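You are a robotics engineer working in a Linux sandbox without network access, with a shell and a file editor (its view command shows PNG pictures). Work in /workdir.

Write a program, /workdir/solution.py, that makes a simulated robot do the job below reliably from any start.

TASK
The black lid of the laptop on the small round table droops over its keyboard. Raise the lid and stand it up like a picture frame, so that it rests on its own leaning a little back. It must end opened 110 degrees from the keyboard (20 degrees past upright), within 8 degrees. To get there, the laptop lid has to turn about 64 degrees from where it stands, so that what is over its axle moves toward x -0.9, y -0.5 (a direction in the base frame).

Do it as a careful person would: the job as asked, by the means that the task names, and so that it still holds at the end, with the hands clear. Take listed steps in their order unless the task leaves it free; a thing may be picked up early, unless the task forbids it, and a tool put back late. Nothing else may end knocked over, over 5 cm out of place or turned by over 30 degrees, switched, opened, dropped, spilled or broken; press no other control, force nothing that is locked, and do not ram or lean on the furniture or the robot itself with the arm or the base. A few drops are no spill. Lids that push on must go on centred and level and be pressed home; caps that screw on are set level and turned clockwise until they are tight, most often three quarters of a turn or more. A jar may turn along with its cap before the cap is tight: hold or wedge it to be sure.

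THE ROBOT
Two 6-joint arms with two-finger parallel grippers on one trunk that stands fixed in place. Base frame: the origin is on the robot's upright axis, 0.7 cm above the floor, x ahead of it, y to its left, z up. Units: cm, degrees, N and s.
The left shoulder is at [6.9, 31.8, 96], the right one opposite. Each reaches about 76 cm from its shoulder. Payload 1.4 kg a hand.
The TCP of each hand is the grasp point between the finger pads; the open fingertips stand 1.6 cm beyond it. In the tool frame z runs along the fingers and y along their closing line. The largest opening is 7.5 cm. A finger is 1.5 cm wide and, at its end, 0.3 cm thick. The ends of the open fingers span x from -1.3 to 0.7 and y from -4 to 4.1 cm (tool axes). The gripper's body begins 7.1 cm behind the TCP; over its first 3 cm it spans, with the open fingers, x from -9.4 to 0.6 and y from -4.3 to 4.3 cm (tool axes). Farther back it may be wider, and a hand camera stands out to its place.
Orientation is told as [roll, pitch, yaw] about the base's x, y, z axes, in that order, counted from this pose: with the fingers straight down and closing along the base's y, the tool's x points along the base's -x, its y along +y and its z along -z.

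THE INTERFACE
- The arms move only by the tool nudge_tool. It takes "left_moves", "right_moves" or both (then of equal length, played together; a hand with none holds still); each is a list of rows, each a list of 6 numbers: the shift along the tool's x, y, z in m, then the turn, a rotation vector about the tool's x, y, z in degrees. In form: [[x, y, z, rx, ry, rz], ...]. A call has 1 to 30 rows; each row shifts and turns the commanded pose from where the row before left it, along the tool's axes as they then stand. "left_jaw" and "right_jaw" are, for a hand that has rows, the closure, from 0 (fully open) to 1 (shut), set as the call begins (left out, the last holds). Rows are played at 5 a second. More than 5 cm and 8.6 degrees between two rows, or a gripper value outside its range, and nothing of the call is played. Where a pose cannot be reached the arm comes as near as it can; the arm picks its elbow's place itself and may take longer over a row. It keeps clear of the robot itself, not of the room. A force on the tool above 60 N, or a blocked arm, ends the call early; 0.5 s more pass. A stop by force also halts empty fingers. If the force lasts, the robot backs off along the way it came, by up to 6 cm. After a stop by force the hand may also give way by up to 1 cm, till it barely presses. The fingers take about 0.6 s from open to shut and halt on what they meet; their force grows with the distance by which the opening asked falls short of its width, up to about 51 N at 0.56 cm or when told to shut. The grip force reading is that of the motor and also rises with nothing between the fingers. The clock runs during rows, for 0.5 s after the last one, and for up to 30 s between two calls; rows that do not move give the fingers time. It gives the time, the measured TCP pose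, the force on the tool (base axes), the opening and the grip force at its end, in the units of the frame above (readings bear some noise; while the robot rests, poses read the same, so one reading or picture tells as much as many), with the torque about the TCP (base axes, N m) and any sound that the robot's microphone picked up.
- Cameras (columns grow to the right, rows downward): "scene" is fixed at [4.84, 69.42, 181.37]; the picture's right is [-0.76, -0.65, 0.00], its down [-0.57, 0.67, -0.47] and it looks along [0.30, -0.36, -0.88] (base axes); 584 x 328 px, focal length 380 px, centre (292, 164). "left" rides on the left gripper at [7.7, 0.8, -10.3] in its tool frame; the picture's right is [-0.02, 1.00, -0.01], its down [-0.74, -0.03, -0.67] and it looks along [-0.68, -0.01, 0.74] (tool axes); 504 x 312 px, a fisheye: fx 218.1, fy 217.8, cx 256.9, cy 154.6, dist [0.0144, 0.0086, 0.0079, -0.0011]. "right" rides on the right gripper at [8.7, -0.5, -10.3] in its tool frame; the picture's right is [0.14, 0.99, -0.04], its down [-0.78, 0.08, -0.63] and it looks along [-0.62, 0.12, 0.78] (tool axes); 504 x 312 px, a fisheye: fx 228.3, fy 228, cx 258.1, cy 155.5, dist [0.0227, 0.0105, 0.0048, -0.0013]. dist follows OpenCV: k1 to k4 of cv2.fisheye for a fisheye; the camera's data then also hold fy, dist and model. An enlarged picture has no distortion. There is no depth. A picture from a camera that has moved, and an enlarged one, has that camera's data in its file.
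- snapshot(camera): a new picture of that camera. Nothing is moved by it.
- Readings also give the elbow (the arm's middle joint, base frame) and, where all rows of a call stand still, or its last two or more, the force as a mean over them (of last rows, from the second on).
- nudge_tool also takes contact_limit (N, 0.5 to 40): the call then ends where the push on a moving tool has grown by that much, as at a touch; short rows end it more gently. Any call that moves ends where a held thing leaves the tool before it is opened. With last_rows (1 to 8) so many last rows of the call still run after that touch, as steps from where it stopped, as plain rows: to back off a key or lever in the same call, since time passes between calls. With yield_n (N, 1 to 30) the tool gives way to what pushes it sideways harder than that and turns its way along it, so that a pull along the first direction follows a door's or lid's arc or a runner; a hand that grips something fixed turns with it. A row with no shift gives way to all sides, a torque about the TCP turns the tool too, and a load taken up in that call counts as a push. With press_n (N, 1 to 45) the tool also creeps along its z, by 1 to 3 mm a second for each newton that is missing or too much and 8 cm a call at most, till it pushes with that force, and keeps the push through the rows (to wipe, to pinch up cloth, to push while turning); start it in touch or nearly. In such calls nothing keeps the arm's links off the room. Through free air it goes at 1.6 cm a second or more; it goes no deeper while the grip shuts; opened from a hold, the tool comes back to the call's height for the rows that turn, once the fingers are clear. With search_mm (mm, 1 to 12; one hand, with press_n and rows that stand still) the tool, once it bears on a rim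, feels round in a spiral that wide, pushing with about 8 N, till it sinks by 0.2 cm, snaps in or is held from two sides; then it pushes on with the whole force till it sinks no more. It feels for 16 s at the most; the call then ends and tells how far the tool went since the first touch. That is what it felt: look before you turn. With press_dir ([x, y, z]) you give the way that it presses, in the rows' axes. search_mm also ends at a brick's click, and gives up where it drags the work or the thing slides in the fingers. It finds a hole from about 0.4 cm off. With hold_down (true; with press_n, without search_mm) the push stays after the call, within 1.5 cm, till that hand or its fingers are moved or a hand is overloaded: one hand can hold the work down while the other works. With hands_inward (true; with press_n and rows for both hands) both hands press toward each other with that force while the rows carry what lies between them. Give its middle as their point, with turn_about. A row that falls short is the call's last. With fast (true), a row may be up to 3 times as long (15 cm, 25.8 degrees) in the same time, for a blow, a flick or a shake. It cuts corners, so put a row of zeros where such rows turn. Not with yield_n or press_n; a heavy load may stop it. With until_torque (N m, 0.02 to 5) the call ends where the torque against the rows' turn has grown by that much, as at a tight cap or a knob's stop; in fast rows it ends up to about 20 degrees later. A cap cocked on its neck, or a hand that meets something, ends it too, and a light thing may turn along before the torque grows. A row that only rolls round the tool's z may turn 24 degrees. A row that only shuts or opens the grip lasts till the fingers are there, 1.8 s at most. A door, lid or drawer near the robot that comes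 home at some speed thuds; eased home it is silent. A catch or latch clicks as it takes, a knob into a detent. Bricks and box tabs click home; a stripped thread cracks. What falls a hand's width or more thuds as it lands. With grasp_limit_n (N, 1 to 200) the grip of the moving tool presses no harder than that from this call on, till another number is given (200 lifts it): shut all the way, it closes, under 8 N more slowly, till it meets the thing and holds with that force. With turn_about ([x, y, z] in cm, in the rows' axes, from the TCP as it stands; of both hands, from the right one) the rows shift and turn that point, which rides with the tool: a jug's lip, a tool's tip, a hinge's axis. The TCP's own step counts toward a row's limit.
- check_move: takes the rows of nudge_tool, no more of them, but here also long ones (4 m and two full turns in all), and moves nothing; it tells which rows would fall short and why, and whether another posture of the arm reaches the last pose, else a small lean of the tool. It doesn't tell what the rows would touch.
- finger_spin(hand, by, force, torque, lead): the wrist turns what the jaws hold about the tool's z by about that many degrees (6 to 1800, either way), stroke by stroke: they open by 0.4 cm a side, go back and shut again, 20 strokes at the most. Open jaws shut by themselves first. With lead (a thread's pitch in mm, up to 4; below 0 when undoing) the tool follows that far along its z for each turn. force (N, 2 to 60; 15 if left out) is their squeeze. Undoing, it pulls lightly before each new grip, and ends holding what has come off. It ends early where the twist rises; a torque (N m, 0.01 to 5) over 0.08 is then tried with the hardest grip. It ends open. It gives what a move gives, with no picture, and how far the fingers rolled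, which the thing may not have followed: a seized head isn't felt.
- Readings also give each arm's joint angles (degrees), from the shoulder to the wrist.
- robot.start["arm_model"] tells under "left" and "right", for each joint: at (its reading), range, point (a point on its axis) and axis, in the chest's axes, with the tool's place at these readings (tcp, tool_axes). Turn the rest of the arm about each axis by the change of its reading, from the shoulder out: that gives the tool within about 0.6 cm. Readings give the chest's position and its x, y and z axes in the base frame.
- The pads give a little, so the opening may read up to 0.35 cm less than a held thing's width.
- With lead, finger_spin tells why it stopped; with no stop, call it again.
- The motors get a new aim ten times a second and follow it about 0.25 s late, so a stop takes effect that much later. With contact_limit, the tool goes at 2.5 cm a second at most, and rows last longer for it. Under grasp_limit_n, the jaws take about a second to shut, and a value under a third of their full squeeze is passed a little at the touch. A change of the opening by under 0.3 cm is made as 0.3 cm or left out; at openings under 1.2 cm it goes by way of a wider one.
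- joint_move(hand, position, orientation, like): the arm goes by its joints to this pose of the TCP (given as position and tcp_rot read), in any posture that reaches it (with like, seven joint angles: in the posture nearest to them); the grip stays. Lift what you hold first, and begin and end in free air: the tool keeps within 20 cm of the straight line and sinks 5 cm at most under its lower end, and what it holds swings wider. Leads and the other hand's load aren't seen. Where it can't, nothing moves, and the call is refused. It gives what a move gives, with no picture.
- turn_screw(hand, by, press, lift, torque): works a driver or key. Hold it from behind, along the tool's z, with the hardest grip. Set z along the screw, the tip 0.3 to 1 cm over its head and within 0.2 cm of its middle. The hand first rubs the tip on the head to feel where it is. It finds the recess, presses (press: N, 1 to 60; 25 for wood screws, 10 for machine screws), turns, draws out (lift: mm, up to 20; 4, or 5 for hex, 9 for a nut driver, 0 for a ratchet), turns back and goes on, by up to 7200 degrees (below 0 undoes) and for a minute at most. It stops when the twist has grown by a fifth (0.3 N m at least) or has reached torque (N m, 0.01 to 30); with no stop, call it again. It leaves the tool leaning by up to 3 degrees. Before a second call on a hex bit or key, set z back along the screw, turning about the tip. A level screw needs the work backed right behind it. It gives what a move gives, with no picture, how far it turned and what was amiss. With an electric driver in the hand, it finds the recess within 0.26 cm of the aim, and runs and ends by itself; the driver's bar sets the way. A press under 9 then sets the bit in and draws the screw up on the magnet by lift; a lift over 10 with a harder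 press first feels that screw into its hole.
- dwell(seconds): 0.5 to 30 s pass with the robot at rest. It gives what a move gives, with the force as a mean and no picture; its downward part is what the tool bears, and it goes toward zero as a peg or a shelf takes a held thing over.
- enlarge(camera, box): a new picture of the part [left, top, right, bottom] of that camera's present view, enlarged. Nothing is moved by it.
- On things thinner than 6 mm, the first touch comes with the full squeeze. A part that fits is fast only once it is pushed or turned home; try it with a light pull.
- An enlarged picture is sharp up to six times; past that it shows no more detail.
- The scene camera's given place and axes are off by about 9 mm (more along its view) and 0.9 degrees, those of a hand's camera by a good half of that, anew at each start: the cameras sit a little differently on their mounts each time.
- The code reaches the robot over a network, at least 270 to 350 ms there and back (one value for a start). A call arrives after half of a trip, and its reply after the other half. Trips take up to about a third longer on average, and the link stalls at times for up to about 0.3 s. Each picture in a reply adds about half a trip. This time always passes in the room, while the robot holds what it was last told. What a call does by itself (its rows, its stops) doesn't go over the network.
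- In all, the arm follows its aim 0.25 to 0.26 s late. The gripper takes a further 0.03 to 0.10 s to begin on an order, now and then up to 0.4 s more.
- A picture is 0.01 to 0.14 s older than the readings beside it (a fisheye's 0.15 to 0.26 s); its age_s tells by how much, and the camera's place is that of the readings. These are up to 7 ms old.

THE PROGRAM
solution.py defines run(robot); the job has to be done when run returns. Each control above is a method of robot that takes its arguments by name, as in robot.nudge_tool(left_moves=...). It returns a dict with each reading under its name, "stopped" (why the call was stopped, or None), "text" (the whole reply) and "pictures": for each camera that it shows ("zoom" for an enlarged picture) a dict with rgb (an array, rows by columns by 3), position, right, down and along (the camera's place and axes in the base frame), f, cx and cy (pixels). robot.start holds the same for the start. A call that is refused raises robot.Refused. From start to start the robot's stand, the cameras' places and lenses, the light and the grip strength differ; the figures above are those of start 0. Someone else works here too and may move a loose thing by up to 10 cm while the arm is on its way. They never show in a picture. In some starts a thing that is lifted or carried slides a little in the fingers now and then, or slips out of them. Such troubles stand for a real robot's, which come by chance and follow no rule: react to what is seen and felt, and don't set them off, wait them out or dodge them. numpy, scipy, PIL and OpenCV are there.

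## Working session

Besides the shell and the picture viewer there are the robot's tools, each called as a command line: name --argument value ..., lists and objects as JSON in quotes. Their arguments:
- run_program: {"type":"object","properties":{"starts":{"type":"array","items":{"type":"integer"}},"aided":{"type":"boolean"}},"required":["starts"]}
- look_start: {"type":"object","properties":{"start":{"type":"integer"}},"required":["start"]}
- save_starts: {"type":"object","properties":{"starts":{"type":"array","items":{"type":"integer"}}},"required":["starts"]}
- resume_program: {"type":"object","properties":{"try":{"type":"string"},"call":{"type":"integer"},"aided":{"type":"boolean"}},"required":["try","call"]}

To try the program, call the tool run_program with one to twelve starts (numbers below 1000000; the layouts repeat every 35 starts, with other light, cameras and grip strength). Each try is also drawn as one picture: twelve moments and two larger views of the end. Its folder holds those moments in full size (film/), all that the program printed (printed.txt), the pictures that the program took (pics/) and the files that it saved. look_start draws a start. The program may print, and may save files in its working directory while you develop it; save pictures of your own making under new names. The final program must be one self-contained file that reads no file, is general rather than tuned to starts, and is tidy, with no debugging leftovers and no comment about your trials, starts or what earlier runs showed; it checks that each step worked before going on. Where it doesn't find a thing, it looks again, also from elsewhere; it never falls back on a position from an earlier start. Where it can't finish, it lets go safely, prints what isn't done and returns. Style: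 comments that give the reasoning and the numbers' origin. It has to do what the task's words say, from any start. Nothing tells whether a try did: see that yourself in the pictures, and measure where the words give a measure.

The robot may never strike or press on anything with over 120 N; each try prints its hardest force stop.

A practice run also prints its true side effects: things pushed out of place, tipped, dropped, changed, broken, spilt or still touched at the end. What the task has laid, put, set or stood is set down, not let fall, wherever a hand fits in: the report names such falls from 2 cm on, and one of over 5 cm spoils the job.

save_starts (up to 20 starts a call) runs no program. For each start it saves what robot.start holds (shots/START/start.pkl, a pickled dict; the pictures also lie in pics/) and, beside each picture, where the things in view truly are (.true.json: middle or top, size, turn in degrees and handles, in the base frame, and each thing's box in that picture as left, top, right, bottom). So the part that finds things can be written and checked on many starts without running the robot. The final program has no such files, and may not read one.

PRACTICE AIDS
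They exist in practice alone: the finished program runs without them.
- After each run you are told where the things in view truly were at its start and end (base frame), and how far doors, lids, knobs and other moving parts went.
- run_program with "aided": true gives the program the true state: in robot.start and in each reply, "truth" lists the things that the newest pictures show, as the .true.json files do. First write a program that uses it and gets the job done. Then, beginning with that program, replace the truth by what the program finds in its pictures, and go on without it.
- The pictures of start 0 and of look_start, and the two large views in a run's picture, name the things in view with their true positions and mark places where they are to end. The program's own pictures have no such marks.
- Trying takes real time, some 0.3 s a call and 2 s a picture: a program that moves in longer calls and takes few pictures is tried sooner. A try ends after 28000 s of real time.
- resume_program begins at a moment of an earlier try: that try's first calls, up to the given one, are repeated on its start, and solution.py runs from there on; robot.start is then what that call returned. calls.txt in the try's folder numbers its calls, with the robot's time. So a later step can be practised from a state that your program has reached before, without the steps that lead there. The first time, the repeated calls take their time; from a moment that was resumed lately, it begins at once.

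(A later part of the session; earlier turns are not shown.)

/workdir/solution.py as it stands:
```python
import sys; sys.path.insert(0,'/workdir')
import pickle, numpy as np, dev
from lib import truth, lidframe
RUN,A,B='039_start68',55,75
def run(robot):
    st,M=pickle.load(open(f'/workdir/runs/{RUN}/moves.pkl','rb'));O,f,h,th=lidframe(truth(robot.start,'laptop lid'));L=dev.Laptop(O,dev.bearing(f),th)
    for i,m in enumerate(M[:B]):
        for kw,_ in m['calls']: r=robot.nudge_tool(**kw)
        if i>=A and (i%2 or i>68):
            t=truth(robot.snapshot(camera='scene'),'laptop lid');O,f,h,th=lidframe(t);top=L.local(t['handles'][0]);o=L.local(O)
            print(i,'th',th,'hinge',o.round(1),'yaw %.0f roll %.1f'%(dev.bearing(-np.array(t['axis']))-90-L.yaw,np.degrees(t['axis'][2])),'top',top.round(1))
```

```bash
cd /workdir && cat sim.py && cat try2.py && cat build.py && cat wrap.py && cat ed.py
```

```text
"""Own rough model of the arms, the table and the laptop, for trying controllers offline."""
import mujoco, pickle, sys, time
from geo import *
class Refused(Exception): pass
def S(v): return ' '.join('%.5f'%x for x in np.ravel(v))
def finger(s):
    V=[]
    for z,xs,t0,t1 in [(1.6,(.7,-.6),0,.25),(0,(.7,-2),0,.55),(-2,(.7,-3.8),0,1.1),(-4,(.7,-6),0,2.),(-6.3,(.7,-9.4),0,2.8)]:
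        V.append([(x,s*t,z) for x in xs for t in (t0,t1)])
    return [np.array(V[i]+V[i+1])/100 for i in range(4)]
class Sim:
    Refused=Refused
    def __init__(s,n,tau=3.,mu=.33,mut=.3,pad=.9,seed=0,err=1.,mass=1.,flex=.075,fr=1.,at=None):
        rng=np.random.default_rng(seed+1000*n)
        s.start=pickle.load(open(f'/workdir/shots/{n}/start.pkl','rb'));s.T=things(n)
        s.O,f,h,s.th0=lidframe(s.T['laptop lid']);s.A=np.c_[f,h,UP];s.flex=flex
        if at: s.O=np.r_[at[:2],s.O[2]];s.A=rot(UP,np.radians(at[2]));s.th0=at[3];s.T={}
        s.arms={k:Arm(s,k) for k in('left','right')}
        s.off={k:err*rng.normal(size=6)*[.2,.2,.3,1.5,1.5,1.5] for k in s.arms}
        X='';ACT='';EQ=''
        ME=''.join(f'<mesh name="f{j}{i}" vertex="{S(v)}"/>' for j,sg in enumerate((1,-1)) for i,v in enumerate(finger(sg)))
        for k,a in s.arms.items():
            ct='contype="2" conaffinity="5"' if k=='left' else 'contype="4" conaffinity="3"'
            for i in range(6):
                X+=f'<body name="{k}{i}" gravcomp="1"><inertial pos="{S(a.pt[i]/100)}" mass="{[1,1,1,.5,.4,.3][i]}" diaginertia=".002 .002 .002"/><joint name="{k}{i}" pos="{S(a.pt[i]/100)}" axis="{S(a.ax[i])}" range="{S(np.radians(a.rng[i]-a.at[i]))}" armature=".05" damping="{[8,8,8,1,1,1][i]}" frictionloss="{fr*[.8,.8,.8,.08,.08,.08][i]}"/>'
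                ACT+=f'<position name="{k}{i}" joint="{k}{i}" kp="{KJ[i]/(1+flex)}"/>'
                if i in(1,2): X+=f'<geom name="{k}link{i}" type="capsule" fromto="{S(a.pt[i]/100)} {S(a.pt[i+1]/100)}" size=".035" {ct}/>'
                if i==3: X+=f'<geom name="{k}link3" type="capsule" fromto="{S(a.pt[3]/100)} {S((a.tcp+a.R@[-4.5,0,-16.5])/100+(a.pt[4]-a.tcp-a.R@[-4.5,0,-16.5])/np.linalg.norm(a.pt[4]-a.tcp-a.R@[-4.5,0,-16.5])*.045)}" size=".034" {ct}/>'
            q=Rot.from_matrix(a.R).as_quat()
            X+=f'<body name="{k}tool" pos="{S(a.tcp/100)}" quat="{S(np.r_[q[3],q[:3]])}" gravcomp="1"><inertial pos="0 0 -.1" mass=".3" diaginertia=".001 .001 .001"/>'
            X+=f'<geom name="{k}plate" type="box" pos="-.044 0 -.082" size=".05 .043 .011" {ct}/><geom name="{k}motor" type="cylinder" pos="-.045 0 -.14" size=".031 .047" {ct}/><geom name="{k}cam" type="box" pos=".09 0 -.118" size=".017 .017 .017" {ct}/><geom name="{k}brk" type="box" pos=".035 0 -.122" size=".045 .006 .004" {ct}/>'
            for j,sg in enumerate((1,-1)):
                X+=f'<body name="{k}f{j}" gravcomp="1"><inertial pos="0 0 0" mass=".1" diaginertia=".0001 .0001 .0001"/><joint name="{k}f{j}" type="slide" axis="0 {sg} 0" range="0 .0375" armature="1" damping="100"/>'+''.join(f'<geom name="{k}f{j}_{i}" type="mesh" mesh="f{j}{i}" {ct}/>' for i in range(4))+f'<geom name="{k}f{j}_p" type="box" pos="-.0015 {sg*.0006} -.004" size=".0075 .0008 .0197" friction="{pad} .002 .0001" {ct}/></body>'
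            EQ+=f'<joint joint1="{k}f0" joint2="{k}f1" solref=".005 1"/>'
            ACT+=f'<position name="{k}jaw" joint="{k}f0" kp="36000" forcerange="-102 102"/>'
            X+='</body>'*7
        q=Rot.from_matrix(s.A).as_quat();Q=S(np.r_[q[3],q[:3]]);W=lambda p:S((s.O+s.A@p)/100)
        OB=''
        for nm,t in s.T.items():
            if nm in('water bottle','bottle cap'): OB+=f'<geom name="{nm}" type="cylinder" pos="{S(np.array(t["centre"])/100)}" size="{t["size"][0]/200} {t["size"][2]/200}"/>'
            if nm in('small parts box','parts carton'): OB+=f'<geom name="{nm}" type="box" pos="{S(np.array(t["centre"])/100)}" size="{S(np.array(t["size"])/200)}" euler="0 0 {np.radians(t["yaw"])}"/>'
        xml=f'''<mujoco><compiler angle="radian"/><option timestep=".002" integrator="implicitfast" cone="elliptic" impratio="10" noslip_iterations="3"/>
<default><geom friction="{mu} .002 .0001" solref=".006 1" contype="1" conaffinity="7"/></default><asset>{ME}</asset><worldbody><light pos="0 0 3"/>
<geom name="table" type="box" pos="{W([-1,3,-3.5])}" quat="{Q}" size=".31 .29 .02" friction="{mut} .002 .0001" priority="1" rgba="1 .5 0 1"/>{OB}{X}
<body name="base" pos="{W([0,0,0])}" quat="{Q}"><freejoint name="base"/><geom name="base" type="box" pos=".115 0 -.0075" size=".114 .148 .0075" mass="{.9*mass}"/>
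<body name="lid"><joint name="lid" axis="0 -1 0" range="0 2.27" frictionloss="{tau}" damping=".05" armature=".002" solreffriction=".005 1" solimpfriction=".99 .999 .001"/><geom name="lid" type="box" pos=".11 0 .0065" size=".112 .148 .0025" mass="{.42*mass}" rgba=".1 .1 .1 1"/></body></body>
</worldbody><equality>{EQ}</equality><actuator>{ACT}</actuator></mujoco>'''
        s.m=m=mujoco.MjModel.from_xml_string(xml);s.d=d=mujoco.MjData(m)
        d.joint('lid').qpos[0]=np.radians(s.th0)
        s.ji={k:[m.joint(f'{k}{i}').qposadr[0] for i in range(6)] for k in s.arms}
        s.ai={k:[m.actuator(f'{k}{i}').id for i in range(6)] for k in s.arms}
        s.w={k:7.5 for k in s.arms};s.wg=dict(s.w);s.gl={k:51. for k in s.arms}
        for k in s.arms:
            d.joint(k+'f0').qpos[0]=d.joint(k+'f1').qpos[0]=.0375;d.actuator(k+'jaw').ctrl[0]=.0375
            d.qpos[s.ji[k]]=np.radians(s.off[k])
        s.tipg={m.geom(f'{k}f{j}_{i}').id:(k,pad if i=='p' else mu) for k in s.arms for j in(0,1) for i in(0,'p')}
        for g in s.tipg: m.geom_priority[g]=2
        s.hits={};s.maxtilt=0;s.maxlead=0;s.blocked=0;s.calls=0
        s.play({k:a.q for k,a in s.arms.items()},.3)
        s.start=dict(s.start);s.start['truth']=s.truth()
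    def qm(s,k):
        a=s.arms[k];qt=np.degrees(s.d.qpos[s.ji[k]])+a.at-s.off[k];return qt+s.flex/(1+s.flex)*(a.q-qt)
    def play(s,goal,T):
        n=max(1,int(T/.02));q0={k:a.q.copy() for k,a in s.arms.items()}
        for i in range(n):
            for k,a in s.arms.items():
                a.q=q0[k]+(goal.get(k,q0[k])-q0[k])*(i+1)/n
                s.d.ctrl[s.ai[k]]=np.radians(a.q-a.at+s.off[k])
                s.w[k]+=np.clip(s.wg[k]-s.w[k],-.25,.25);j=s.m.actuator(k+'jaw');s.d.ctrl[j.id]=s.w[k]/200;j.forcerange[:]=[-2*s.gl[k],2*s.gl[k]]
            mujoco.mj_step(s.m,s.d,10)
            for (g1,g2),fr in zip(s.d.contact.geom,s.d.contact.frame):
                for g in(g1,g2):
                    if g in s.tipg:
                        k,mu=s.tipg[g];s.m.geom_friction[g,0]=mu if abs(s.d.body(k+'tool').xmat[1::3]@fr[:3])>.65 else .02
        for (a,b),F in s.contacts().items(): s.hits[a,b]=max(s.hits.get((a,b),0),np.linalg.norm(F[0]))
        s.maxtilt=max(s.maxtilt,s.state()[4])
    def contacts(s):
        C={};f=np.zeros(6)
        for i in range(s.d.ncon):
            c=s.d.contact[i];a,b=s.m.geom(c.geom1).name,s.m.geom(c.geom2).name
            mujoco.mj_contactForce(s.m,s.d,i,f);F=c.frame.reshape(3,3).T@f[:3]
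            if not a.startswith(('left','right')):a,b,F=b,a,-F
            if (a,b) in(('base','table'),('table','base')) or f[0]<.05:continue
            k=(a.split('_')[0],b);o=C.get(k,[np.zeros(3),np.zeros(3),0]);C[k]=[o[0]+F@s.A,o[1]+f[0]*((c.pos*100-s.O)@s.A),o[2]+f[0]]
        return {k:(v[0],v[1]/v[2]) for k,v in C.items()}
    def state(s):
        b=s.d.body('base');R=s.A.T@b.xmat.reshape(3,3);c=(b.xpos*100-s.O)@s.A+R@[11.5,0,0]-[11.5,0,0]
        return np.degrees(s.d.joint('lid').qpos[0]),c[0],c[1],np.degrees(np.arctan2(R[1,0],R[0,0])),np.degrees(np.arccos(min(1,R[2,2])))
    def show(s): return 'th %.1f d(%.1f %.1f) yaw %.1f tilt %.1f '%s.state()+' '.join(f'{a}>{b} {F.round(0)}@{p.round(0)}' for (a,b),(F,p) in s.contacts().items())
    def truth(s):
        b=s.d.body('base');R=b.xmat.reshape(3,3)
        return [dict(name='laptop lid',axis=list(-R[:,1]),pivot=list(b.xpos*100-14.8*R[:,1]),now=s.state()[0])]
    def read(s,stopped=None):
        r=dict(time=s.d.time,stopped=stopped,pictures={},text='')
        for k,a in s.arms.items():
            q=s.qm(k);p,R,P,X=a.fk(q);Jm=np.r_[np.cross(X,(p-P)/100).T,X.T]
            W=-np.linalg.lstsq(Jm.T,KJ*np.radians(a.q-q),rcond=1e-3)[0]
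            r.update({k+'_position':list(p),k+'_tcp_rot':list(Rot.from_matrix(R@R0).as_euler('xyz',degrees=True)),k+'_joint angles':list(np.insert(q,2,0)),k+'_width':round(float(s.d.joint(k+'f0').qpos[0]*200),2),k+'_contact_force':list(W[:3]),k+'_wrist_torque':list(W[3:])})
        return r
    def solve(s,a,p,R,q):
        for _ in range(8):
            p1,R1,P,X=a.fk(q);e=np.r_[p-p1,15*Rot.from_matrix(R@R1.T).as_rotvec()]
            if np.abs(e).max()<1e-3:break
            Jm=np.r_[np.cross(X,p1-P).T,15*X.T];q=np.clip(q+np.degrees(Jm.T@np.linalg.solve(Jm@Jm.T+.05*np.eye(6),e)),a.rng[:,0],a.rng[:,1])
        return q
    def nudge_tool(s,left_moves=None,right_moves=None,left_jaw=None,right_jaw=None,grasp_limit_n=None,**kw):
        M={k:v for k,v in(('left',left_moves),('right',right_moves)) if v};s.calls+=1
        for k,j in(('left',left_jaw),('right',right_jaw)):
            if j is not None and k in M:
                if not 0<=j<=1: raise Refused('jaw')
                s.wg[k]=7.5*(1-j)
            if grasp_limit_n and k in M:s.gl[k]=min(51,grasp_limit_n)
        n=len(next(iter(M.values())));assert n<=30
        for i in range(n):
            g={}
            for k,rows in M.items():
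                a=s.arms[k];x=np.array(rows[i]);assert np.linalg.norm(x[:3])<=.05 and np.linalg.norm(x[3:])<=8.6
                a.cp=a.cp+a.cR@x[:3]*100;a.cR=a.cR@Rot.from_rotvec(x[3:],degrees=True).as_matrix();g[k]=s.solve(a,a.cp,a.cR,a.q)
            s.play(g,.2)
            for k in M:
                a=s.arms[k];q=s.qm(k);lead=np.linalg.norm(a.fk(q)[0]-a.cp)+.5*np.linalg.norm(rv(a.fk(q)[1].T@a.cR));s.maxlead=max(s.maxlead,lead*(i==n-1))
                if (lead>40 or np.abs(a.q-q).max()>28.6) and i==n-1:
                    s.blocked+=1;G={x:s.qm(x) for x in M}
                    for x in M: s.arms[x].cp,s.arms[x].cR=s.arms[x].fk(G[x])[:2]
                    s.play(G,.1);s.play({},.5);return s.read(f'stopped ({k} hand): the arm was blocked')
        s.play({},.5);return s.read()
    def dwell(s,seconds): s.play({},seconds);return s.read()
    def snapshot(s,camera):
        r=s.read();r['truth']=s.truth();return r
import os;os.environ['OMP_NUM_THREADS']='1';os.environ['OPENBLAS_NUM_THREADS']='1'
import re,sys,io,contextlib,build,dev,multiprocessing as mp
from sim import *
def one(n,verbose=False,noise=0,P={},**kw):
    dev.P.update(P);kw.setdefault('err',0)
    s=Sim(n,**kw);rng=np.random.default_rng(n+77*kw.get('seed',0));e=rng.normal(size=5)*noise;rec=[];out=sys.stdout
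    dev.find_table=lambda p:np.r_[(s.O+s.A@[1,6,0])[:2],74]
    def sight(j,arms,anew=False):
        b=s.d.body('base');R=b.xmat.reshape(3,3);x=e+rng.normal(size=5)*noise*[.5,.5,0,.7,.7]
        return dev.Laptop(np.r_[b.xpos[:2]*100,s.O[2]]+x[:3]*[.5,.5,.4],np.degrees(np.arctan2(R[1,0],R[0,0]))+.6*x[3],s.state()[0]+.6*x[4])
    dev.Watcher.sight=sight
    def log(j,tag,**k):
        if verbose and re.match(verbose,tag):print(tag,' '.join('%s %.0f'%x for x in k.items()),'w%.1f|'%(j.left.width),re.sub(r'\S*>table \[.*?\]@\[.*?\]|left|ight|\.(?=[ \]])'+('' if P.get('at') else r'|@\[.*?\]'),'',s.show()).replace('  ',' ').replace('  ',' ').replace('[ ','['),file=out)
    dev.LOG=log
    for nm in('wedge','drag','pull','guide','unfold'):
        def wrap(j,*a,f=getattr(dev.Hands,nm),nm=nm,**k):
            t=nm[0].upper() if nm!='drag' else ('D' if k.get('held') else a[0].side[0].upper())+'%+.0f'%a[2]
            try: return f(j,*a,**k)
            finally: rec.append(t+' %.0f(%.0f %.0f)%.0f'%s.state()[:4])
        setattr(dev.Hands,nm,wrap)
    buf=io.StringIO()
    with contextlib.redirect_stdout(buf): dev.run(s)
    msg=';'.join(dict.fromkeys(l.replace('A step was halted: ','').split('. The')[0] for l in buf.getvalue().splitlines() if not l.startswith('Done')))
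    bad={k:round(v) for k,v in s.hits.items() if k[1] not in('lid','base','table') or not k[0][-2:] in('f0','f1','te','or')}
    th,x,y,yaw,tilt=s.state();ok=abs(th-110)<8 and np.hypot(x,y)<5 and abs(yaw)<30 and tilt<2
    return f"{'ok' if ok else 'FAIL'} {n},{kw.get('seed',0)} "+' '.join('%s%.2g'%(k[0],kw[k]) for k in('tau','pad','mut') if k in kw)+' |'+'|'.join(rec)+f'| tilt {s.maxtilt:.0f} {bad or ""} {msg}'.replace("'","")
def w(a):
    try: return str(a.get('P',''))+one(**a)
    except Exception as e:
        import traceback;return f'{a} EXC {traceback.format_exc()[-600:]}'
def R(n,seed,lo=.45,hi=4.8,**k):
    g=np.random.default_rng(n*100+seed);t=g.uniform(lo,hi);p=g.uniform(.35,.9);m=k.get('mut',.15*4.2**g.uniform());return dict(dict(n=n,seed=seed,err=1,noise=1,tau=t,pad=p,mut=m,mu=min(.5,m*g.uniform(.8,1.2)),fr=g.uniform(.8,1.8)),**k)
if __name__=='__main__':
    A=eval(sys.argv[1])
    if isinstance(A,dict): print(one(verbose=sys.argv[2],**A))
    else:
        with mp.Pool(2,maxtasksperchild=1) as p:
            for r in p.imap(w,A):
                print(r,flush=True)
                if "EXC" in r: break
import glob,sys
src='\n\n'.join(open(f).read() for f in sorted(glob.glob('/workdir/src/*.py')))
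open('/workdir/dev.py','w').write(src)
open('/workdir/final.py','w').write(''.join(l for l in src.splitlines(True) if 'LOG(' not in l and not l.startswith('LOG =')))
import sys; sys.path.insert(0,'/workdir')
import pickle, time, numpy as np, dev
from lib import truth, lidframe
def run(robot):
    data=[];lines=[];short=[];forces=[];moves=[];snaps=[];first={};errs=[];shares=[]
    class Spy:
        def __getattr__(s,n): return getattr(robot,n)
        def nudge_tool(s,**kw):
            r=robot.nudge_tool(**kw);moves[-1]['calls'].append((kw,{k:v for k,v in r.items() if k not in('pictures','truth')}));return r
        def snapshot(s,**kw):
            r=robot.snapshot(**kw);snaps.append(r);return r
    def log(j,tag,**k):
        if tag=='sight':
            fit=k['fit'];got=None
            for r in snaps: got=truth(r,'laptop lid') or got
            T=None
            if got:
                O,f,h,th=lidframe(got);T=dev.Laptop(O,np.degrees(np.arctan2(f[1],f[0])),th)
            data.append(dict(pics={c:p for r in snaps for c,p in r['pictures'].items()},true=T and T.numbers(),near=j.laptop.numbers(),home=j.home.numbers(),fit=fit.laptop.numbers(),slips=fit.slips,shares=fit.shares,views={c:(v.pivot,v.slip,v.doubt) for c,v in k['views'].items()},things=[r.get('truth') for r in snaps]))
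            snaps.clear();L=T or fit.laptop;first.setdefault('L',L);d=first['L'].local(L.world(dev.CENTRE))-dev.CENTRE
            s=f'{L.angle:.0f}({d[0]:.0f} {d[1]:.0f}){L.yaw-first["L"].yaw:.0f}'.replace('-0','0')
            e=np.r_[L.local(fit.laptop.hinge),(fit.laptop.numbers()-L.numbers())[3:]]
            if len(data)>1: errs.append(e)
            shares.append(max(fit.shares[1:]))
            lines.append(f'sight {s} err {e.round(1)} shares {np.round(fit.shares,2)}')
            if not short or not short[-1].endswith(s+'|'): short.append(s+'|')
            return
        if tag=='pull':forces.append(k['T'])
        lines.append(tag+' '+' '.join('%s %.0f'%x for x in k.items())+' w%.1f %.1f'%(j.left.width,j.right.width)+f' F {j.left.force.round(0)} {j.right.force.round(0)}')
    dev.LOG=log;old=dev.Rig.move
    def move(self,goals,*a,**k):
        moves.append(dict(before={x.side:(x.aim.copy(),x.joints.copy()) for x in(self.left,self.right)},goals={x.side:q for x,q in goals.items()},calls=[],line=len(lines)));return old(self,goals,*a,**k)
    dev.Rig.move=move
    for nm in('wedge','drag','pull','guide','unfold'):
        def wrap(j,*a,f=getattr(dev.Hands,nm),nm=nm,**k):
            short.append((nm[0].upper() if nm!='drag' else ('D' if k.get('held') else a[0].side[0].upper())+'%+.0f'%a[2])+' ');return f(j,*a,**k)
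        setattr(dev.Hands,nm,wrap)
    t=time.process_time()
    try: dev.run(Spy())
    finally:
        pickle.dump((({k:v for k,v in robot.start.items() if k!='pictures'}),moves),open('moves.pkl','wb'));pickle.dump(data,open('data.pkl','wb'))
        open('log.txt','w').write('\n'.join(lines)+'\n')
        print('T%.0f'%np.median(forces or [0]),''.join(short),'err',' '.join('%.1f'%x for x in np.abs(errs).max(axis=0)),'sh %.2f'%min(shares),'cpu %.0f'%(time.process_time()-t))
import glob
def sub(a,b,cnt=1):
    hits=[f for f in glob.glob('/workdir/src/*.py') if a in open(f).read()]
    assert len(hits)==1,(len(hits),a)
    s=open(hits[0]).read();assert s.count(a)==cnt,(s.count(a),a);open(hits[0],'w').write(s.replace(a,b))
```

```bash
cd /workdir && cat src/2_see.py; ls runs | tail -5; ls runs/039* | head -30
```

```text
# ------------------------------------------------------------------------------------------- seeing

# A usual table height serves to aim the first look only; the fit of the outline finds the true one.
TABLE_RADIUS, USUAL_TABLE_HEIGHT = 31., 74.
SIZE = 520  # pixels a side of a straightened picture
CHANCE = .3  # the share of a wrongly placed outline that clutter may happen to support

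# How far a camera may truly be from its data: turn, shift, and the bloom of light parts in pixels.
# The scene camera's figures are the stated ones per axis; a hand's include the play of its arm.
SCENE_DOUBT, HAND_DOUBT = np.repeat([[.5, .6, .3], [2.5, .7, .3]], [3, 3, 1], axis=1)

Fit = namedtuple('Fit', 'score laptop slips shares')


def colours(picture, points):
    """The picture's colours at a 2-D array of points of the room; NaN where it does not show them."""
    axes = np.array([picture[name] for name in ('right', 'down', 'along')])
    x, y, z = np.moveaxis((points - picture['position']) @ axes.T, -1, 0)
    scale = 1 / np.maximum(z, 1e-3)
    if picture.get('model') == 'fisheye':
        aside = np.arctan2(np.hypot(x, y), z)
        scale = aside * np.polyval([*picture['dist'][::-1], 1], aside ** 2) / (np.hypot(x, y) + 1e-9)
    columns = picture['cx'] - .5 + picture['f'] * scale * x
    rows = picture['cy'] - .5 + picture.get('fy', picture['f']) * scale * y
    return cv2.remap(np.float32(picture['rgb']), np.float32(columns), np.float32(rows), cv2.INTER_LINEAR,
                     borderValue=(np.nan,) * 3)


def find_table(pictures):
    """The middle of the round table within reach: the circle most often orange inside and not outside."""
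    x, y = np.mgrid[20:90:2, -70:70:2].reshape(2, -1, 1)
    around = np.radians(np.arange(0, 360, 6))

    def orange(picture, radius):
        ring = np.broadcast_arrays(x + radius * np.cos(around), y + radius * np.sin(around), USUAL_TABLE_HEIGHT)
        red, _, blue = np.moveaxis(colours(picture, np.stack(ring, -1)), -1, 0)
        return np.maximum((red - blue) / (red + blue + 60), .15)  # up to .15 is grey under a warm light

    steps = [orange(picture, TABLE_RADIUS - 3) - orange(picture, TABLE_RADIUS + 3) for picture in pictures]
    best = np.nansum(np.clip((np.array(steps) - .1) / .15, 0, 1), axis=(0, 2)).argmax()
    return np.r_[x[best], y[best], USUAL_TABLE_HEIGHT]


def box_edges(box):
    """Points 1 cm apart on a box's long edges, short of its rounded corners, and the edges' directions."""
    points, tangents = [], []
    for axis in np.flatnonzero(box[1] - box[0] > 3):
        for corner in ((0, 0), (0, 1), (1, 0), (1, 1)):
            for place in np.arange(box[0, axis] + 1.3, box[1, axis] - 1.2):
                points.append(np.insert(np.delete(box, axis, 1)[corner, (0, 1)], axis, place))
                tangents.append(np.eye(3)[axis])
    return np.array([points, tangents])


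LID_EDGES, BASE_EDGES = box_edges(LID), np.hstack([box_edges(BASE), box_edges(KEYS)[:, ::2]])


def edges(angle):
    return np.hstack([LID_EDGES @ lid_axes(angle), BASE_EDGES])


def outline(angle, eye):
    """The edge points that part black from light as seen from the eye, and the way to the light side.

    The lid, the keys and the sides of the base are black; the deck and the table are light.
    """
    def covered(box, spots, axes=np.eye(3)):
        depths = (box[:, None] - axes @ eye) / ((spots - eye) @ axes.T + 1e-9)
        return depths.min(axis=0).max(axis=1) <= depths.max(axis=0).min(axis=1)

    def black(spots):
        base = covered(BASE, spots) & ~covered(DECK, spots)
        return base | covered(KEYS, spots) | covered(LID, spots, lid_axes(angle))

    points, tangents = edges(angle)
    sides = unit(np.cross(tangents, points - eye))
    a, b, c, d = (black(points + step * sides) for step in (-.5, -.02, .02, .5))
    shown = np.flatnonzero((a == b) & (b != c) & (c == d))  # strips under 0.5 cm are lost in the blur
    return shown, points[shown], (sides * np.where(a, 1, -1)[:, None])[shown]


class View:
    """A picture, straightened about the laptop, in which its outline is sought.

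    A slip is the error of the camera's data, in the order of the doubts above. A hand's camera turns
    about the TCP, whose place is known better than its direction.
    """

    def __init__(self, picture, target, pivot, slip, doubt):
        self.position, self.pivot, self.slip, self.doubt = np.array(picture['position']), pivot, slip, doubt
        along = target - self.position
        right = np.cross(along, UP)
        self.axes = unit(np.array([right, np.cross(along, right), along]))
        self.focal = max(225, 4 * np.linalg.norm(along))  # the cameras resolve about 4 pixels a cm
        y, x = (np.mgrid[:SIZE, :SIZE] - SIZE / 2) / self.focal
        rgb = colours(picture, self.position + np.dstack([x, y, 1 - (x * x + y * y) / 4]) @ self.axes)
        self.rgb = rgb  # LOG(
        self.red, _, blue = np.moveaxis(cv2.GaussianBlur(rgb, (0, 0), .8), -1, 0)
        # Orange counts as light, so that the table stands out from the lid even in its shadow.
        self.light = np.log(np.minimum(self.red + np.maximum(0, self.red - blue - 15), 400) + 20)
        down, right = np.nan_to_num(np.gradient(self.light))
        slope = np.hypot(down, right) + 1e-6
        maps = [np.clip(((right * np.cos(way) + down * np.sin(way)) / slope - .8) / .15, 0, 1)
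                * np.clip((slope - .02) / .1, 0, 1) for way in np.arange(16) * np.pi / 8]
        # For each of 16 directions: is there an edge facing that way within two or three pixels?
        self.maps = np.array([cv2.blur(cv2.dilate(cv2.blur(m, (3, 3)), np.ones((3, 3))), (3, 3)) for m in maps])

    def project(self, points, slip):
        turned = (points - self.pivot - slip[3:6]) @ Rotation.from_rotvec(slip[:3], degrees=True).as_matrix()
        rays = unit((turned + self.pivot - self.position) @ self.axes.T)
        return SIZE / 2 + 2 * self.focal * rays[..., :2] / (1 + rays[..., 2:])

    def draw(self, laptop, slip):
        shown, points, sides = outline(laptop.angle, laptop.local(self.position))
        spots, beside = (self.project(laptop.world(p), slip) for p in (points, points + .1 * sides))
        return shown, spots, unit(beside - spots)

    def scores(self, spots, normals):
        facing = np.round(np.arctan2(normals[:, 1], normals[:, 0]) * 8 / np.pi).astype(int) % 16
        spots = np.clip(spots + .5, 0, SIZE - 1).astype(int)
        return (self.maps[facing, spots[..., 1], spots[..., 0]] - CHANCE).sum(axis=1)

    def guesses(self, near, swing, angles):
        """The three best, distinct placings within 15 cm of the one given and within swing of its yaw."""
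        shifts = np.mgrid[-15:15.1:1.2, -15:15.1:1.2, :1].reshape(3, -1).T
        found, best = [], []
        for yaw in near.yaw + np.arange(-swing, swing + 1, 4):
            for angle in angles:
                laptop = Laptop(near.hinge, yaw, angle)
                shown, _, normals = (values[::2] for values in self.draw(laptop, self.slip))
                spots = self.project(laptop.world(edges(angle)[0, shown]) + shifts[:, None], self.slip)
                scores = self.scores(spots, normals)
                found.append([scores.max(), *(near.hinge + shifts[scores.argmax()]), yaw, angle])
        for guess in np.array(sorted(found, reverse=True))[:, 1:]:
            if len(best) < 3 and all(np.any(np.abs(guess - other) > [4, 4, 4, 9, 13]) for other in best):
                best.append(guess)
        return [Laptop.of(guess) for guess in best]

    def match(self, laptop, slip, reach, roam):
        """The picture's edge within reach (pixels) of each outline point, with a weight for its contrast."""
        shown, spots, normals = self.draw(laptop, slip)
        if roam:  # the camera's turn moves the outline as a whole
            most = self.focal * np.radians(3 * self.doubt[0]) + 6
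            shifts = np.mgrid[-most:most:2, -most:most:2].reshape(2, -1).T
            spots += shifts[self.scores(spots + shifts[:, None], normals).argmax()]
        steps = np.arange(-reach - 1.5, reach + 1.6, .25)
        lines = np.float32(spots[:, None] + steps[:, None] * normals[:, None])
        profiles = (cv2.remap(image, lines, None, cv2.INTER_CUBIC) for image in (self.light, self.red))
        light, red = (np.nan_to_num(profile[:, 8:] - profile[:, :-8]) for profile in profiles)
        # The logarithm picks the right edge but draws it to the dark side, so the last rounds go by red.
        at = (light * np.exp(-.5 * (steps[4:-4] / reach) ** 2) if reach > 3 else red).argmax(axis=1)
        offsets, contrast = steps[4 + at], light[np.arange(len(at)), at]
        weights = np.clip((contrast - .06) / .2, 0, 1) * (np.abs(offsets) < reach)
        return shown, spots + offsets[:, None] * normals, normals, weights

    def misses(self, laptop, slip, match):
        shown, found, normals, _ = match
        spots = self.project(laptop.world(edges(laptop.angle)[0, shown]), slip)
        return np.sum((spots - found) * normals, axis=1) - slip[6]


def settle(views, guess, height, height_doubt):
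    """Fit the laptop and the cameras' slips to the edges in all the views, in ever narrower rounds."""
    state = np.concatenate([guess.numbers()] + [view.slip for view in views])
    expected = np.r_[state[:2], height, state[3:]]
    doubt = np.concatenate([[10, 10, height_doubt, 20, 20]] + [view.doubt for view in views])

    def misses(x):
        return [view.misses(Laptop.of(x), slip, match)
                for view, slip, match in zip(views, x[5:].reshape(-1, 7), matches)]

    def errors(x):
        return np.concatenate([(x - expected) / doubt] + [match[3] * off / (1 + (4 * off / reach) ** 2) ** .3
                                                          for match, off in zip(matches, misses(x))])

    for reach in (8, 6, 4, 2.5, 2):
        matches = [view.match(Laptop.of(state), slip, reach, roam=reach == 8)
                   for view, slip in zip(views, state[5:].reshape(-1, 7))]
        state = least_squares(errors, state, method='lm', ftol=1e-3).x
    support = [match[3] * np.exp(-off ** 2) for match, off in zip(matches, misses(state))]
    return Fit((np.concatenate(support) - CHANCE).sum(), Laptop.of(state), state[5:].reshape(-1, 7),
               [points.mean() for points in support])


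def locate(views, near, swing, angles, height_doubt):
    """Each view proposes placings; the one that all the views together support best wins."""
    height = near.hinge[2]
    guesses = [settle([view], guess, height, min(1, height_doubt)).laptop
               for view in views for guess in view.guesses(near, swing, angles)]
    return max((settle(views, guess, height, height_doubt) for guess in [near] + guesses), key=lambda fit: fit.score)
040_start51
040_start53
040_start57
040_start58
041_start68
runs/039_start34:
calls.txt
data.pkl
film
film.png
log.txt
moves.pkl
pics
printed.txt
solution.py

runs/039_start42:
calls.txt
data.pkl
film
film.png
log.txt
moves.pkl
pics
printed.txt
solution.py

runs/039_start44:
calls.txt
data.pkl
film
film.png
log.txt
moves.pkl
pics
```

```bash
cd /workdir && time python try2.py "[R(n,1) for n in (0,1,4,5,7,8,10,11,12,17,18,23,33,34)]"
```

```text
FAIL 0,1 t2.7 p0.87 m0.18 |L+0 46(-3 -0)0|L+0 46(-12 -0)-0|L+0 46(-16 -1)-0|P 54(-31 -1)-7| tilt 0  Not done: the laptop has slid too far to go on safely
ok 1,1 t4.6 p0.55 m0.46 |D+0 63(-7 -1)3|P 64(-7 -1)3|D-4 64(-11 -1)1|P 113(-11 -1)1|G 113(-3 -0)-1| tilt 5  
ok 4,1 t3.5 p0.56 m0.16 |W 67(-0 -0)-0|P 110(-3 0)1| tilt 0  
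ok 5,1 t4.8 p0.7 m0.27 |W 56(-0 -0)-1|D-2 56(-10 -1)-1|P 102(-13 -0)-0|P 109(-13 -0)0|G 109(-2 -1)-3| tilt 4  
FAIL 7,1 t4.5 p0.87 m0.47 |L+0 46(-4 -0)-3|L+1 47(-12 -0)-5|L+1 47(-18 0)-4|P 59(-18 0)-2|P 63(-18 0)-1|U 63(-19 -5)-20|U 63(-20 -5)-23|U 63(-21 -5)-25|U 63(-22 -5)-28|U 63(-23 -5)-32|U 63(-25 -5)-37|U 63(-28 -4)-47| tilt 44 {(leftplate, rightf0_2): 15, (leftf1, rightf1_3): 41, (leftf1, rightf1_1): 23, (rightf0, leftf1_3): 12, (leftf1, rightf1_0): 1, (rightf1, leftf1_3): 4, (rightlink3, leftf1_0): 21, (rightlink3, leftf1_1): 29, (leftlink2, rightf1_3): 39, (leftlink3, rightplate): 55, (leftlink3, rightf1_3): 25, (leftlink2, rightplate): 46, (leftlink3, rightf0_3): 43, (leftlink2, rightlink3): 78, (leftlink2, rightmotor): 93} stopped (right hand): the arm was blocked;Not done: the laptop has slid too far to go on safely
ok 8,1 t0.81 p0.51 m0.21 |W 66(0 -0)0|D+2 57(-4 -1)4|D+2 46(-9 -2)8|W 66(-9 -2)8|P 96(-9 -2)8|P 110(-9 -2)9|G 114(-1 1)0| tilt 0 {(leftcam, lid): 4} 
ok 10,1 t3.1 p0.36 m0.2 |W 60(0 0)-0|D-2 60(-10 -1)2|W 60(-10 -1)2|P 61(-11 -1)3|U 60(-18 -4)-33|U 61(-21 0)-48|U 62(-18 1)-26|U 114(-9 -0)-4|G 114(-3 -0)2| tilt 53 {(leftplate, rightf1_3): 6, (leftf1, rightf1_2): 4, (rightlink3, table): 36, (rightcam, leftf1_0): 18, (rightcam, lid): 9, (leftlink3, rightplate): 15, (leftlink2, rightlink3): 39, (leftf1, rightf1_3): 19, (leftplate, rightcam): 6, (rightcam, leftf1_3): 8, (base, small parts box): 24, (lid, small parts box): 12, (rightlink2, leftf1_p): 9, (rightlink2, leftf0_p): 3, (rightlink2, leftf0_3): 14, (leftlink3, rightlink3): 10, (rightmotor, leftf1_3): 12, (rightplate, leftf1_2): 15, (rightbrk, leftf1_3): 14, (leftplate, rightbrk): 10, (rightplate, leftf1_3): 16, (rightlink3, leftplate): 27, (rightcam, table): 2} the laptop has not come up on its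 edge
FAIL 11,1 t4.3 p0.39 m0.48 |W 46(-0 -0)-1|R+0 45(-0 3)-0|R+0 45(-0 4)1|R-6 45(-2 3)-4|R+5 44(-4 2)-11|R+5 44(-1 4)-0|R-6 44(-3 2)-7|R+5 44(-1 4)-1| tilt 7 {(rightcam, lid): 55, (base, water bottle): 43, (lid, water bottle): 26, (lid, small parts box): 41, (rightbrk, lid): 52, (rightlink2, lid): 37} Not done: the left hand cannot get behind the lid
FAIL 12,1 t2.4 p0.46 m0.22 |W 62(-0 -0)-0|D+0 62(-8 -1)1|P 62(-8 -1)1|D-4 62(-12 -1)0|U 61(-19 -4)-38|U 57(-33 13)-75| tilt 51 {(rightcam, table): 4, (leftlink3, rightplate): 24, (leftlink2, rightlink3): 37, (rightlink3, table): 34, (rightlink2, leftplate): 20, (leftlink3, rightf1_3): 1, (rightlink3, leftplate): 15, (rightlink3, leftf1_3): 20, (leftplate, rightcam): 25, (base, small parts box): 28, (rightcam, lid): 75, (lid, small parts box): 45, (rightcam, leftf1_3): 25, (rightcam, leftf1_2): 17, (rightmotor, leftplate): 16, (rightplate, leftf1_3): 17} Not done: the laptop has slid too far to go on safely
ok 17,1 t2.2 p0.52 m0.4 |W 69(-0 -0)-0|P 114(-0 0)-0| tilt 0  
FAIL 18,1 t3.2 p0.38 m0.18 |W 56(-1 0)-2|D+2 56(-7 -0)2|D-2 56(-12 -1)5|P 56(-12 -1)5|U 54(-14 -1)-15|W 55(-14 -1)-15|U 54(-19 -2)-29|U 56(-26 -4)-55| tilt 63 {(leftcam, lid): 4, (leftf1, rightf1_2): 2, (rightlink3, table): 42, (rightcam, lid): 16, (rightlink2, leftplate): 15, (lid, table): 26, (leftlink2, rightlink3): 32, (rightlink2, leftf1_3): 11, (leftlink3, rightf1_3): 9, (leftlink3, rightplate): 8} the right hand finds no clear way;Not done: the laptop has slid too far to go on safely
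ok 23,1 t3.7 p0.81 m0.28 |W 56(-0 -0)-1|D-2 56(-11 -0)1|P 110(-12 0)4|G 110(-3 0)1| tilt 3  
ok 33,1 t2.4 p0.63 m0.28 |W 65(-1 0)-2|P 66(-1 0)-2|D+0 65(-10 0)7|P 109(-10 0)6|G 109(-3 -0)-1| tilt 1  
ok 34,1 t4.7 p0.51 m0.48 |W 54(-0 0)-0|R-0 54(-2 0)-0|D+2 54(-7 -0)3|D-2 54(-10 -1)2|W 56(-10 -1)1|P 62(-10 -1)2|P 110(-10 -1)3|G 110(-3 -0)-2| tilt 5  
real	1m34.818s
user	2m57.478s
sys	0m0.250s
```

```bash
cd /workdir && for d in runs/03[4-9]_*; do echo -n "$(basename $d): "; grep -h '^T' $d/printed.txt | sed 's/ err.*//' | cut -c1-230; done
```

```text
034_start0: T 0.0 between th 46.5 d(-6.2 0.8) yaw -8.7|between th 46.7 d(-10.7 2.0) yaw -13.5|between th 46.8 d(-11.5 2.1) yaw -15.3
034_start10: T 28.0 between th 58.9 d(-0.1 0.7) yaw -1.1|between th 58.6 d(-6.4 1.1) yaw -1.1|between th 57.4 d(-11.6 2.4) yaw -2.8|between th 105.1 d(-13.4 2.8) yaw 1.2|between th 109.3 d(-13.9 2.9) yaw 2.9|end th 109.3 d(-13.9 2.9) yaw 2.9|b
034_start12: T 49.0 between th 62.2 d(-0.1 -0.0) yaw 0.6|between th 62.0 d(-4.8 -1.4) yaw 6.9|between th 61.7 d(-10.4 -2.4) yaw 7.5|between th 62.6 d(-10.4 -2.4) yaw 7.5|between th 107.4 d(-10.4 -2.4) yaw 7.5|end th 107.4 d(-10.4 -2.4) yaw 7.5
034_start16: T 38.0 between th 61.2 d(-0.1 0.2) yaw 0.6|between th 60.9 d(-5.6 -0.5) yaw 1.7|between th 60.7 d(-10.3 -1.0) yaw 3.5|between th 62.2 d(-10.4 -0.9) yaw 3.5|between th 108.7 d(-11.7 -1.1) yaw 7.5|end th 108.7 d(-11.7 -1.1) yaw 7.5|
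034_start34: T 0.0 between th 54.0 d(-0.2 -0.0) yaw 0.0|between th 54.3 d(-0.2 -0.0) yaw 0.0|between th 54.2 d(-0.2 -0.0) yaw 0.0|between th 54.4 d(-0.2 -0.0) yaw 0.0|between th 54.3 d(-0.2 -0.0) yaw 0.0|between th 54.5 d(-0.2 -0.0) yaw 0.0|be
034_start9: T 0.0 between th 85.7 d(0.0 0.0) yaw 0.0|between th 109.8 d(0.0 0.0) yaw 0.0|between th 129.7 d(-0.1 0.0) yaw 0.0|between th 128.2 d(-0.9 -0.1) yaw -2.1|between th 130.0 d(-5.6 -0.5) yaw -4.6
035_start1: 035_start19: 035_start21: 035_start22: 035_start27: 035_start30: 035_start33: 035_start4: 035_start5: 035_start7: 036_start0: T35 46(0 0)0|L-0 46(0 0)0|46(-8 0)-4|L+1 46(-8 0)-4|46(-15 -1)-9|P 110(-16 -1)-9|G 110(-16 -1)-9|110(-2 -2)-2|
036_start12: T52 62(0 0)0|W 62(-1 0)0|D+2 62(-5 0)6|D-2 62(-11 -1)4|W 63(-11 -1)3|P 109(-12 -1)3|G 109(-12 -1)3|109(-3 -2)-4|
036_start3: T24 60(0 0)0|W 64(0 0)-1|P 64(0 0)1|D-2 63(-8 -1)4|D-6 63(-12 -1)5|P 113(-12 -1)5|G 113(-12 -1)5|113(0 0)1|
036_start9: T0 64(0 0)0|L-0 64(0 0)0|85(0 0)0|G 85(0 0)0|108(-2 0)0|
038_start41: 039_start34: T23 49(0 0)0|W 55(0 0)1|R-0 55(0 0)1|R-6 55(0 0)1|54(-3 -2)-9|D+2 54(-8 0)3|D-2 54(-13 1)7|W 65(-13 1)7|P 69(-13 1)7|P 110(-13 1)8|G 110(-13 1)8|109(-2 1)1|
039_start42: T0 46(0 0)0|L-2 46(0 0)0|14(-20 2)-2|W 13(-20 2)-2|D-2 12(-20 2)-2|D-2 10(-24 2)-5|W 12(-26 4)-6|P 12(-26 4)-6|P 11(-26 4)-8|P 94(-26 4)-9|P 94(-26 4)-9|P 94(-26 4)-9|P 94(-26 4)-9|P 94(-26 4)-9|P 94(-26 4)-9|P 94(-26 4)-9|P 94(-2
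039_start44: T14 64(0 0)0|L-2 64(0 0)0|64(-13 -1)1|L-2 64(-13 -1)1|64(-21 -2)2|P 103(-22 -2)5|P 106(-23 -2)5|G 106(-23 -2)5|106(-1 -1)-1|
039_start45: T3 51(0 0)0|W 59(0 0)-4|D+0 58(-6 0)-2|D-3 58(-11 1)-3|W 59(-11 1)-3|P 60(-21 1)-6|P 60(-21 1)-6|P 60(-30 3)-5|P 60(-32 4)-10|P 60(-33 5)-14|P 60(-33 5)-13|P 59(-33 6)-12|P 59(-33 6)-12|P 59(-33 6)-12|P 59(-35 6)-15|P 59(-35 7)-15
039_start46: T10 46(0 0)0|W 71(1 0)2|P 95(1 0)2|P 113(1 0)2|
039_start51: T37 61(0 0)0|W 61(0 0)1|D+2 60(-4 0)9|D-2 60(-10 -3)18|P 59(-9 -4)16|W 59(-9 -4)16|D-2 59(-9 -4)16|P 59(-9 -3)15|D-2 58(-13 -3)16|P 58(-13 -3)16|P 57(-13 -3)16|P 57(-13 -3)16|P 57(-13 -3)16|P 56(-13 -3)16|P 56(-11 -3)13|W 56(-11 -
039_start53: T29 46(0 0)0|W 68(0 1)1|P 112(3 1)6|
039_start54: T8 47(0 0)0|L-2 47(0 0)0|43(-8 -1)1|L-2 43(-8 -1)1|42(-15 -1)3|L-2 42(-15 -1)3|41(-21 -2)4|P 108(-21 -2)4|G 108(-21 -2)4|108(-2 0)0|
039_start57: T0 62(0 0)0|W 63(0 0)-1|D+0 62(-6 0)3|D-6 61(-11 0)8|P 61(-12 0)10|P 60(-12 0)10|P 60(-12 0)10|P 60(-12 0)10|P 59(-12 0)10|P 59(-12 0)10|P 58(-12 0)10|P 57(-11 0)11|W 57(-11 0)11|P 57(-11 0)11|P 56(-11 0)12|P 55(-8 -2)12|D-2 54(-7
039_start58: T11 48(0 0)0|W 57(0 0)-3|D-2 57(-7 0)-3|D-2 55(-12 0)-4|P 55(-19 0)-8|P 56(-26 1)-13|P 56(-31 5)-24|P 56(-27 6)-15|P 56(-27 6)-15|P 56(-27 6)-15|P 56(-27 6)-15|P 56(-41 11)8|P 56(-40 11)8|
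039_start68: T23 46(0 0)0|W 67(1 2)-1|P 71(-1 2)28|L-3 71(-1 2)28|70(-3 0)25|P 81(-4 1)27|D-8 80(-9 -2)41|P 91(-11 -3)53|P 91(-7 -2)53|D-8 91(-10 -4)60|D-8 91(-11 -6)62|P 91(-12 -5)64|P 91(-12 -3)64|P 91(-11 -2)63|D-8 91(-10 -2)63|D-8 91(-10 -
039_start69: T24 49(0 0)0|W 65(0 0)0|P 110(1 0)2|
```

```bash
cd /workdir && grep -l press_n runs/*/solution.py *.py | head -20; cat an5.py; cat geo.py | head -80
```

```text
runs/023_start16/solution.py
runs/025_start16/solution.py
runs/026_start16/solution.py
exp4.py
from an4 import *
def track(r,a,b,every=1):
    st,M=load(r);A={s:dev.Arm(st,s) for s in('left','right')};lines=open(f'runs/{r}/log.txt').read().split('\n')
    D=pickle.load(open(f'runs/{r}/data.pkl','rb'));L=dev.Laptop.of(D[1]['true'])
    for i,m in enumerate(M[:-1]):
        if not a<=m['line']<b or i%every or not m['calls']:continue
        rep=m['calls'][-1][1];l,rt=A['left'],A['right'];l.read(rep);rt.read(rep)
        p=L.local(l.place(l.joints,[0,l.width/2,1.6]));R=L.axes.T@l.pose(l.joints)[1]
        if p[2]>30:continue
        print(i,'Ltip',S(p),'z',S(R[:,2]*10),'y',S(R[:,1]*10),'F',S(-l.force@L.axes),'|R',S(L.local(rt.place(rt.joints,[0,0,1.6]))),'F',S(-rt.force@L.axes),'|',' '.join(x.split(' w')[0] for x in lines[m['line']:M[i+1]['line']])[:50])
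if __name__=='__main__': track(sys.argv[1],*map(int,sys.argv[2:]))
from lib import *
import json
UP=np.array([0,0,1.])
class FakeRobot:
    def __init__(s,n): s.start=pickle.load(open(f'/workdir/shots/{n}/start.pkl','rb'))
def things(n):
    T={}
    for c in ['scene','left','right']:
        for t in json.load(open(f'/workdir/shots/{n}/pics/000_{c}.true.json'))['things']: T.setdefault(t['name'],t)
    return T
def hand_balls(w):
    g=w/2;B=[]
    for s in (1,-1):
        for z,xs,t0,t1 in [(1.6,(.7,-.6),0,.25),(0,(.7,-2),0,.55),(-2,(.7,-3.8),.1,1.1),(-4,(.7,-6),.3,2.),(-6.3,(.7,-4,-9.4),.4,2.8)]:
            for x in xs:
                for t in (t0,t1): B.append((x,s*(g+t),z,0,s if z>-5 else 0))
    for x in (.6,-4.4,-9.4):
        for y in (-4.3,0,4.3):
            for z in (-7.1,-9.3): B.append((x,y,z,0,0))
    B+=[(-4.5,0,-12,3,0),(-4.5,0,-16,3.2,0),(-8.3,0,-11,1.8,0),(9,0,-11.8,1.9,0),(2,0,-12.2,.6,0),(5.5,0,-12.2,.6,0)]
    return np.array(B)
def arm_balls(a,q,HB):
    p,R,P,X=a.fk(q)
    pts=[HB[:,:3]@R.T+p];rad=[HB[:,3]]
    w5=p+R@[-4.5,0,-16.5]; e=P[4]-w5; e/=np.linalg.norm(e)
    ex=[w5+4.5*e,P[3],(P[3]+w5)/2+3*e]+[P[2]+(P[3]-P[2])*k for k in (0,.25,.5,.75)]
    return p,R,np.vstack(pts+[ex]),np.r_[HB[:,3],3.8,3.8,3.5,4.5,3.8,3.6,3.5],np.r_[HB[:,4],[0]*7]
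def sbox(L,c,hs):
    d=np.abs(L-c)-hs; return np.linalg.norm(np.maximum(d,0),axis=1)+np.minimum(d.max(1),0)
def scyl(L,cx,cy,r,z0,z1):
    d=np.c_[np.hypot(L[:,0]-cx,L[:,1]-cy)-r,np.abs(L[:,2]-(z0+z1)/2)-(z1-z0)/2]; return np.linalg.norm(np.maximum(d,0),axis=1)+np.minimum(d.max(1),0)
def slid(L,th):
    t=np.radians(th);c,s=np.cos(t),np.sin(t)
    return sbox(np.c_[L[:,0]*c+L[:,2]*s,L[:,1],-L[:,0]*s+L[:,2]*c],[11.1,0,.48],[11.2,14.8,.35])
def sbase(L): return sbox(L,[11.5,0,-.75],[11.4,14.8,.75])
def edge(th,h,r=22.25,n=0.15):
    t=np.radians(th);return np.array([r*np.cos(t)-n*np.sin(t),h,r*np.sin(t)+n*np.cos(t)])
```

```bash
cd /workdir && cat s5.py | head -40; cat s3.py | head -30
```

```text
import build
from s3 import *
for n,d in((34,0),(34,11),(5,11),(21,11),(0,17),(9,20)):
    l,r,L=lay(n);L=L.shifted([-d,-.15*d,0]);o=''
    for t in(0,20,35):
        T=L.opened(60,t);q=wedge_pose(r,T,0,SEAT)[0];r.joints=q;lead=r.lead(q,r.place(q,lower_tip(0)),T.axes@[0,0,-40]);sh=r.share(q,lead)
        o+=f'|t{t} {q} N{40*sh:.0f} j5 {(q+sh*lead)[4]:.0f}'
    print(n,d,'D%.0f'%np.linalg.norm(L.world(SEAT)-r.points[1]),o.replace('.  ',' ').replace('. ',' '))
    o=''
    for yaw,pitch,roll,s6 in((20,40,-90,85),(20,40,90,-85)):
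        q=r.reach(L.world([0,-8,-1.4]),pointing(L,yaw,pitch,roll),[30,60,90,-30,90,s6],FINGERTIP,.02);c,ra=r.balls(q,0);lo=L.local(c)
        o+=f'|{q} z{r.pose(q)[1][:,2]@L.axes*10} cam{L.local(r.place(q,CAMERA))} trunk{(box_distance(c,TRUNK)-ra).min():.0f}'
    print('    ',o.replace('.  ',' ').replace('. ',' '),'skew',[round(hook_pose(l,L.opened(a),-8,shut=1,wrist=56,least=0)[1]) for a in(60,70,80,90,100)])
import pickle,numpy as np,dev,sys
from dev import *
from geo import things,lidframe
np.set_printoptions(precision=0,suppress=True,linewidth=200)
def lay(n):
    st=pickle.load(open(f'shots/{n}/start.pkl','rb'));O,f,h,th=lidframe(things(n)['laptop lid'])
    return Arm(st,'left'),Arm(st,'right'),Laptop(O,bearing(f),th)
def side(arm,L,radius,sign,seed):
    A=lid_axes(L.angle);edge=[radius,-HALF_WIDTH+1.5,.65]@A
    def errors(q):
        p,r=arm.pose(q);R=A@L.axes.T@r
        return np.r_[3*(L.local(p)-edge),20*(R[:,1]-[0,0,sign]),2*(R[:,2]-[0,1,0])]
    q=arm.solve(errors,seed,.002);p,r=arm.pose(q);R=A@L.axes.T@r
    c,rad=arm.balls(q,7.5);loc=L.local(c)
    return q,np.degrees(np.arccos(R[2,1]*sign)),np.degrees(np.arctan2(R[0,2],R[1,2])),np.linalg.norm(L.local(p)-edge),(loc[:,2]+1.5-rad).min()
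if __name__=='__main__':
    l,r,L=lay(34);print(r.points.round(1),r.low,r.high,r.tcp,r.at)
    for n in(34,33,11,5,21,22):
        l,r,L=lay(n)
        for sign in(1,-1):
            q=[5,70,45,20,45,25 if sign>0 else -100];o=''
            for a in(46,60,75,90,110):
                q,sk,dirn,e,cl=side(r,L.opened(a),18,sign,q);o+=f'|{a}: {q} sk{sk:.0f} d{dirn:.0f} e{e:.1f} c{cl:.0f} '
            print(n,sign,o.replace('.  ',' ').replace('. ',' '))
```

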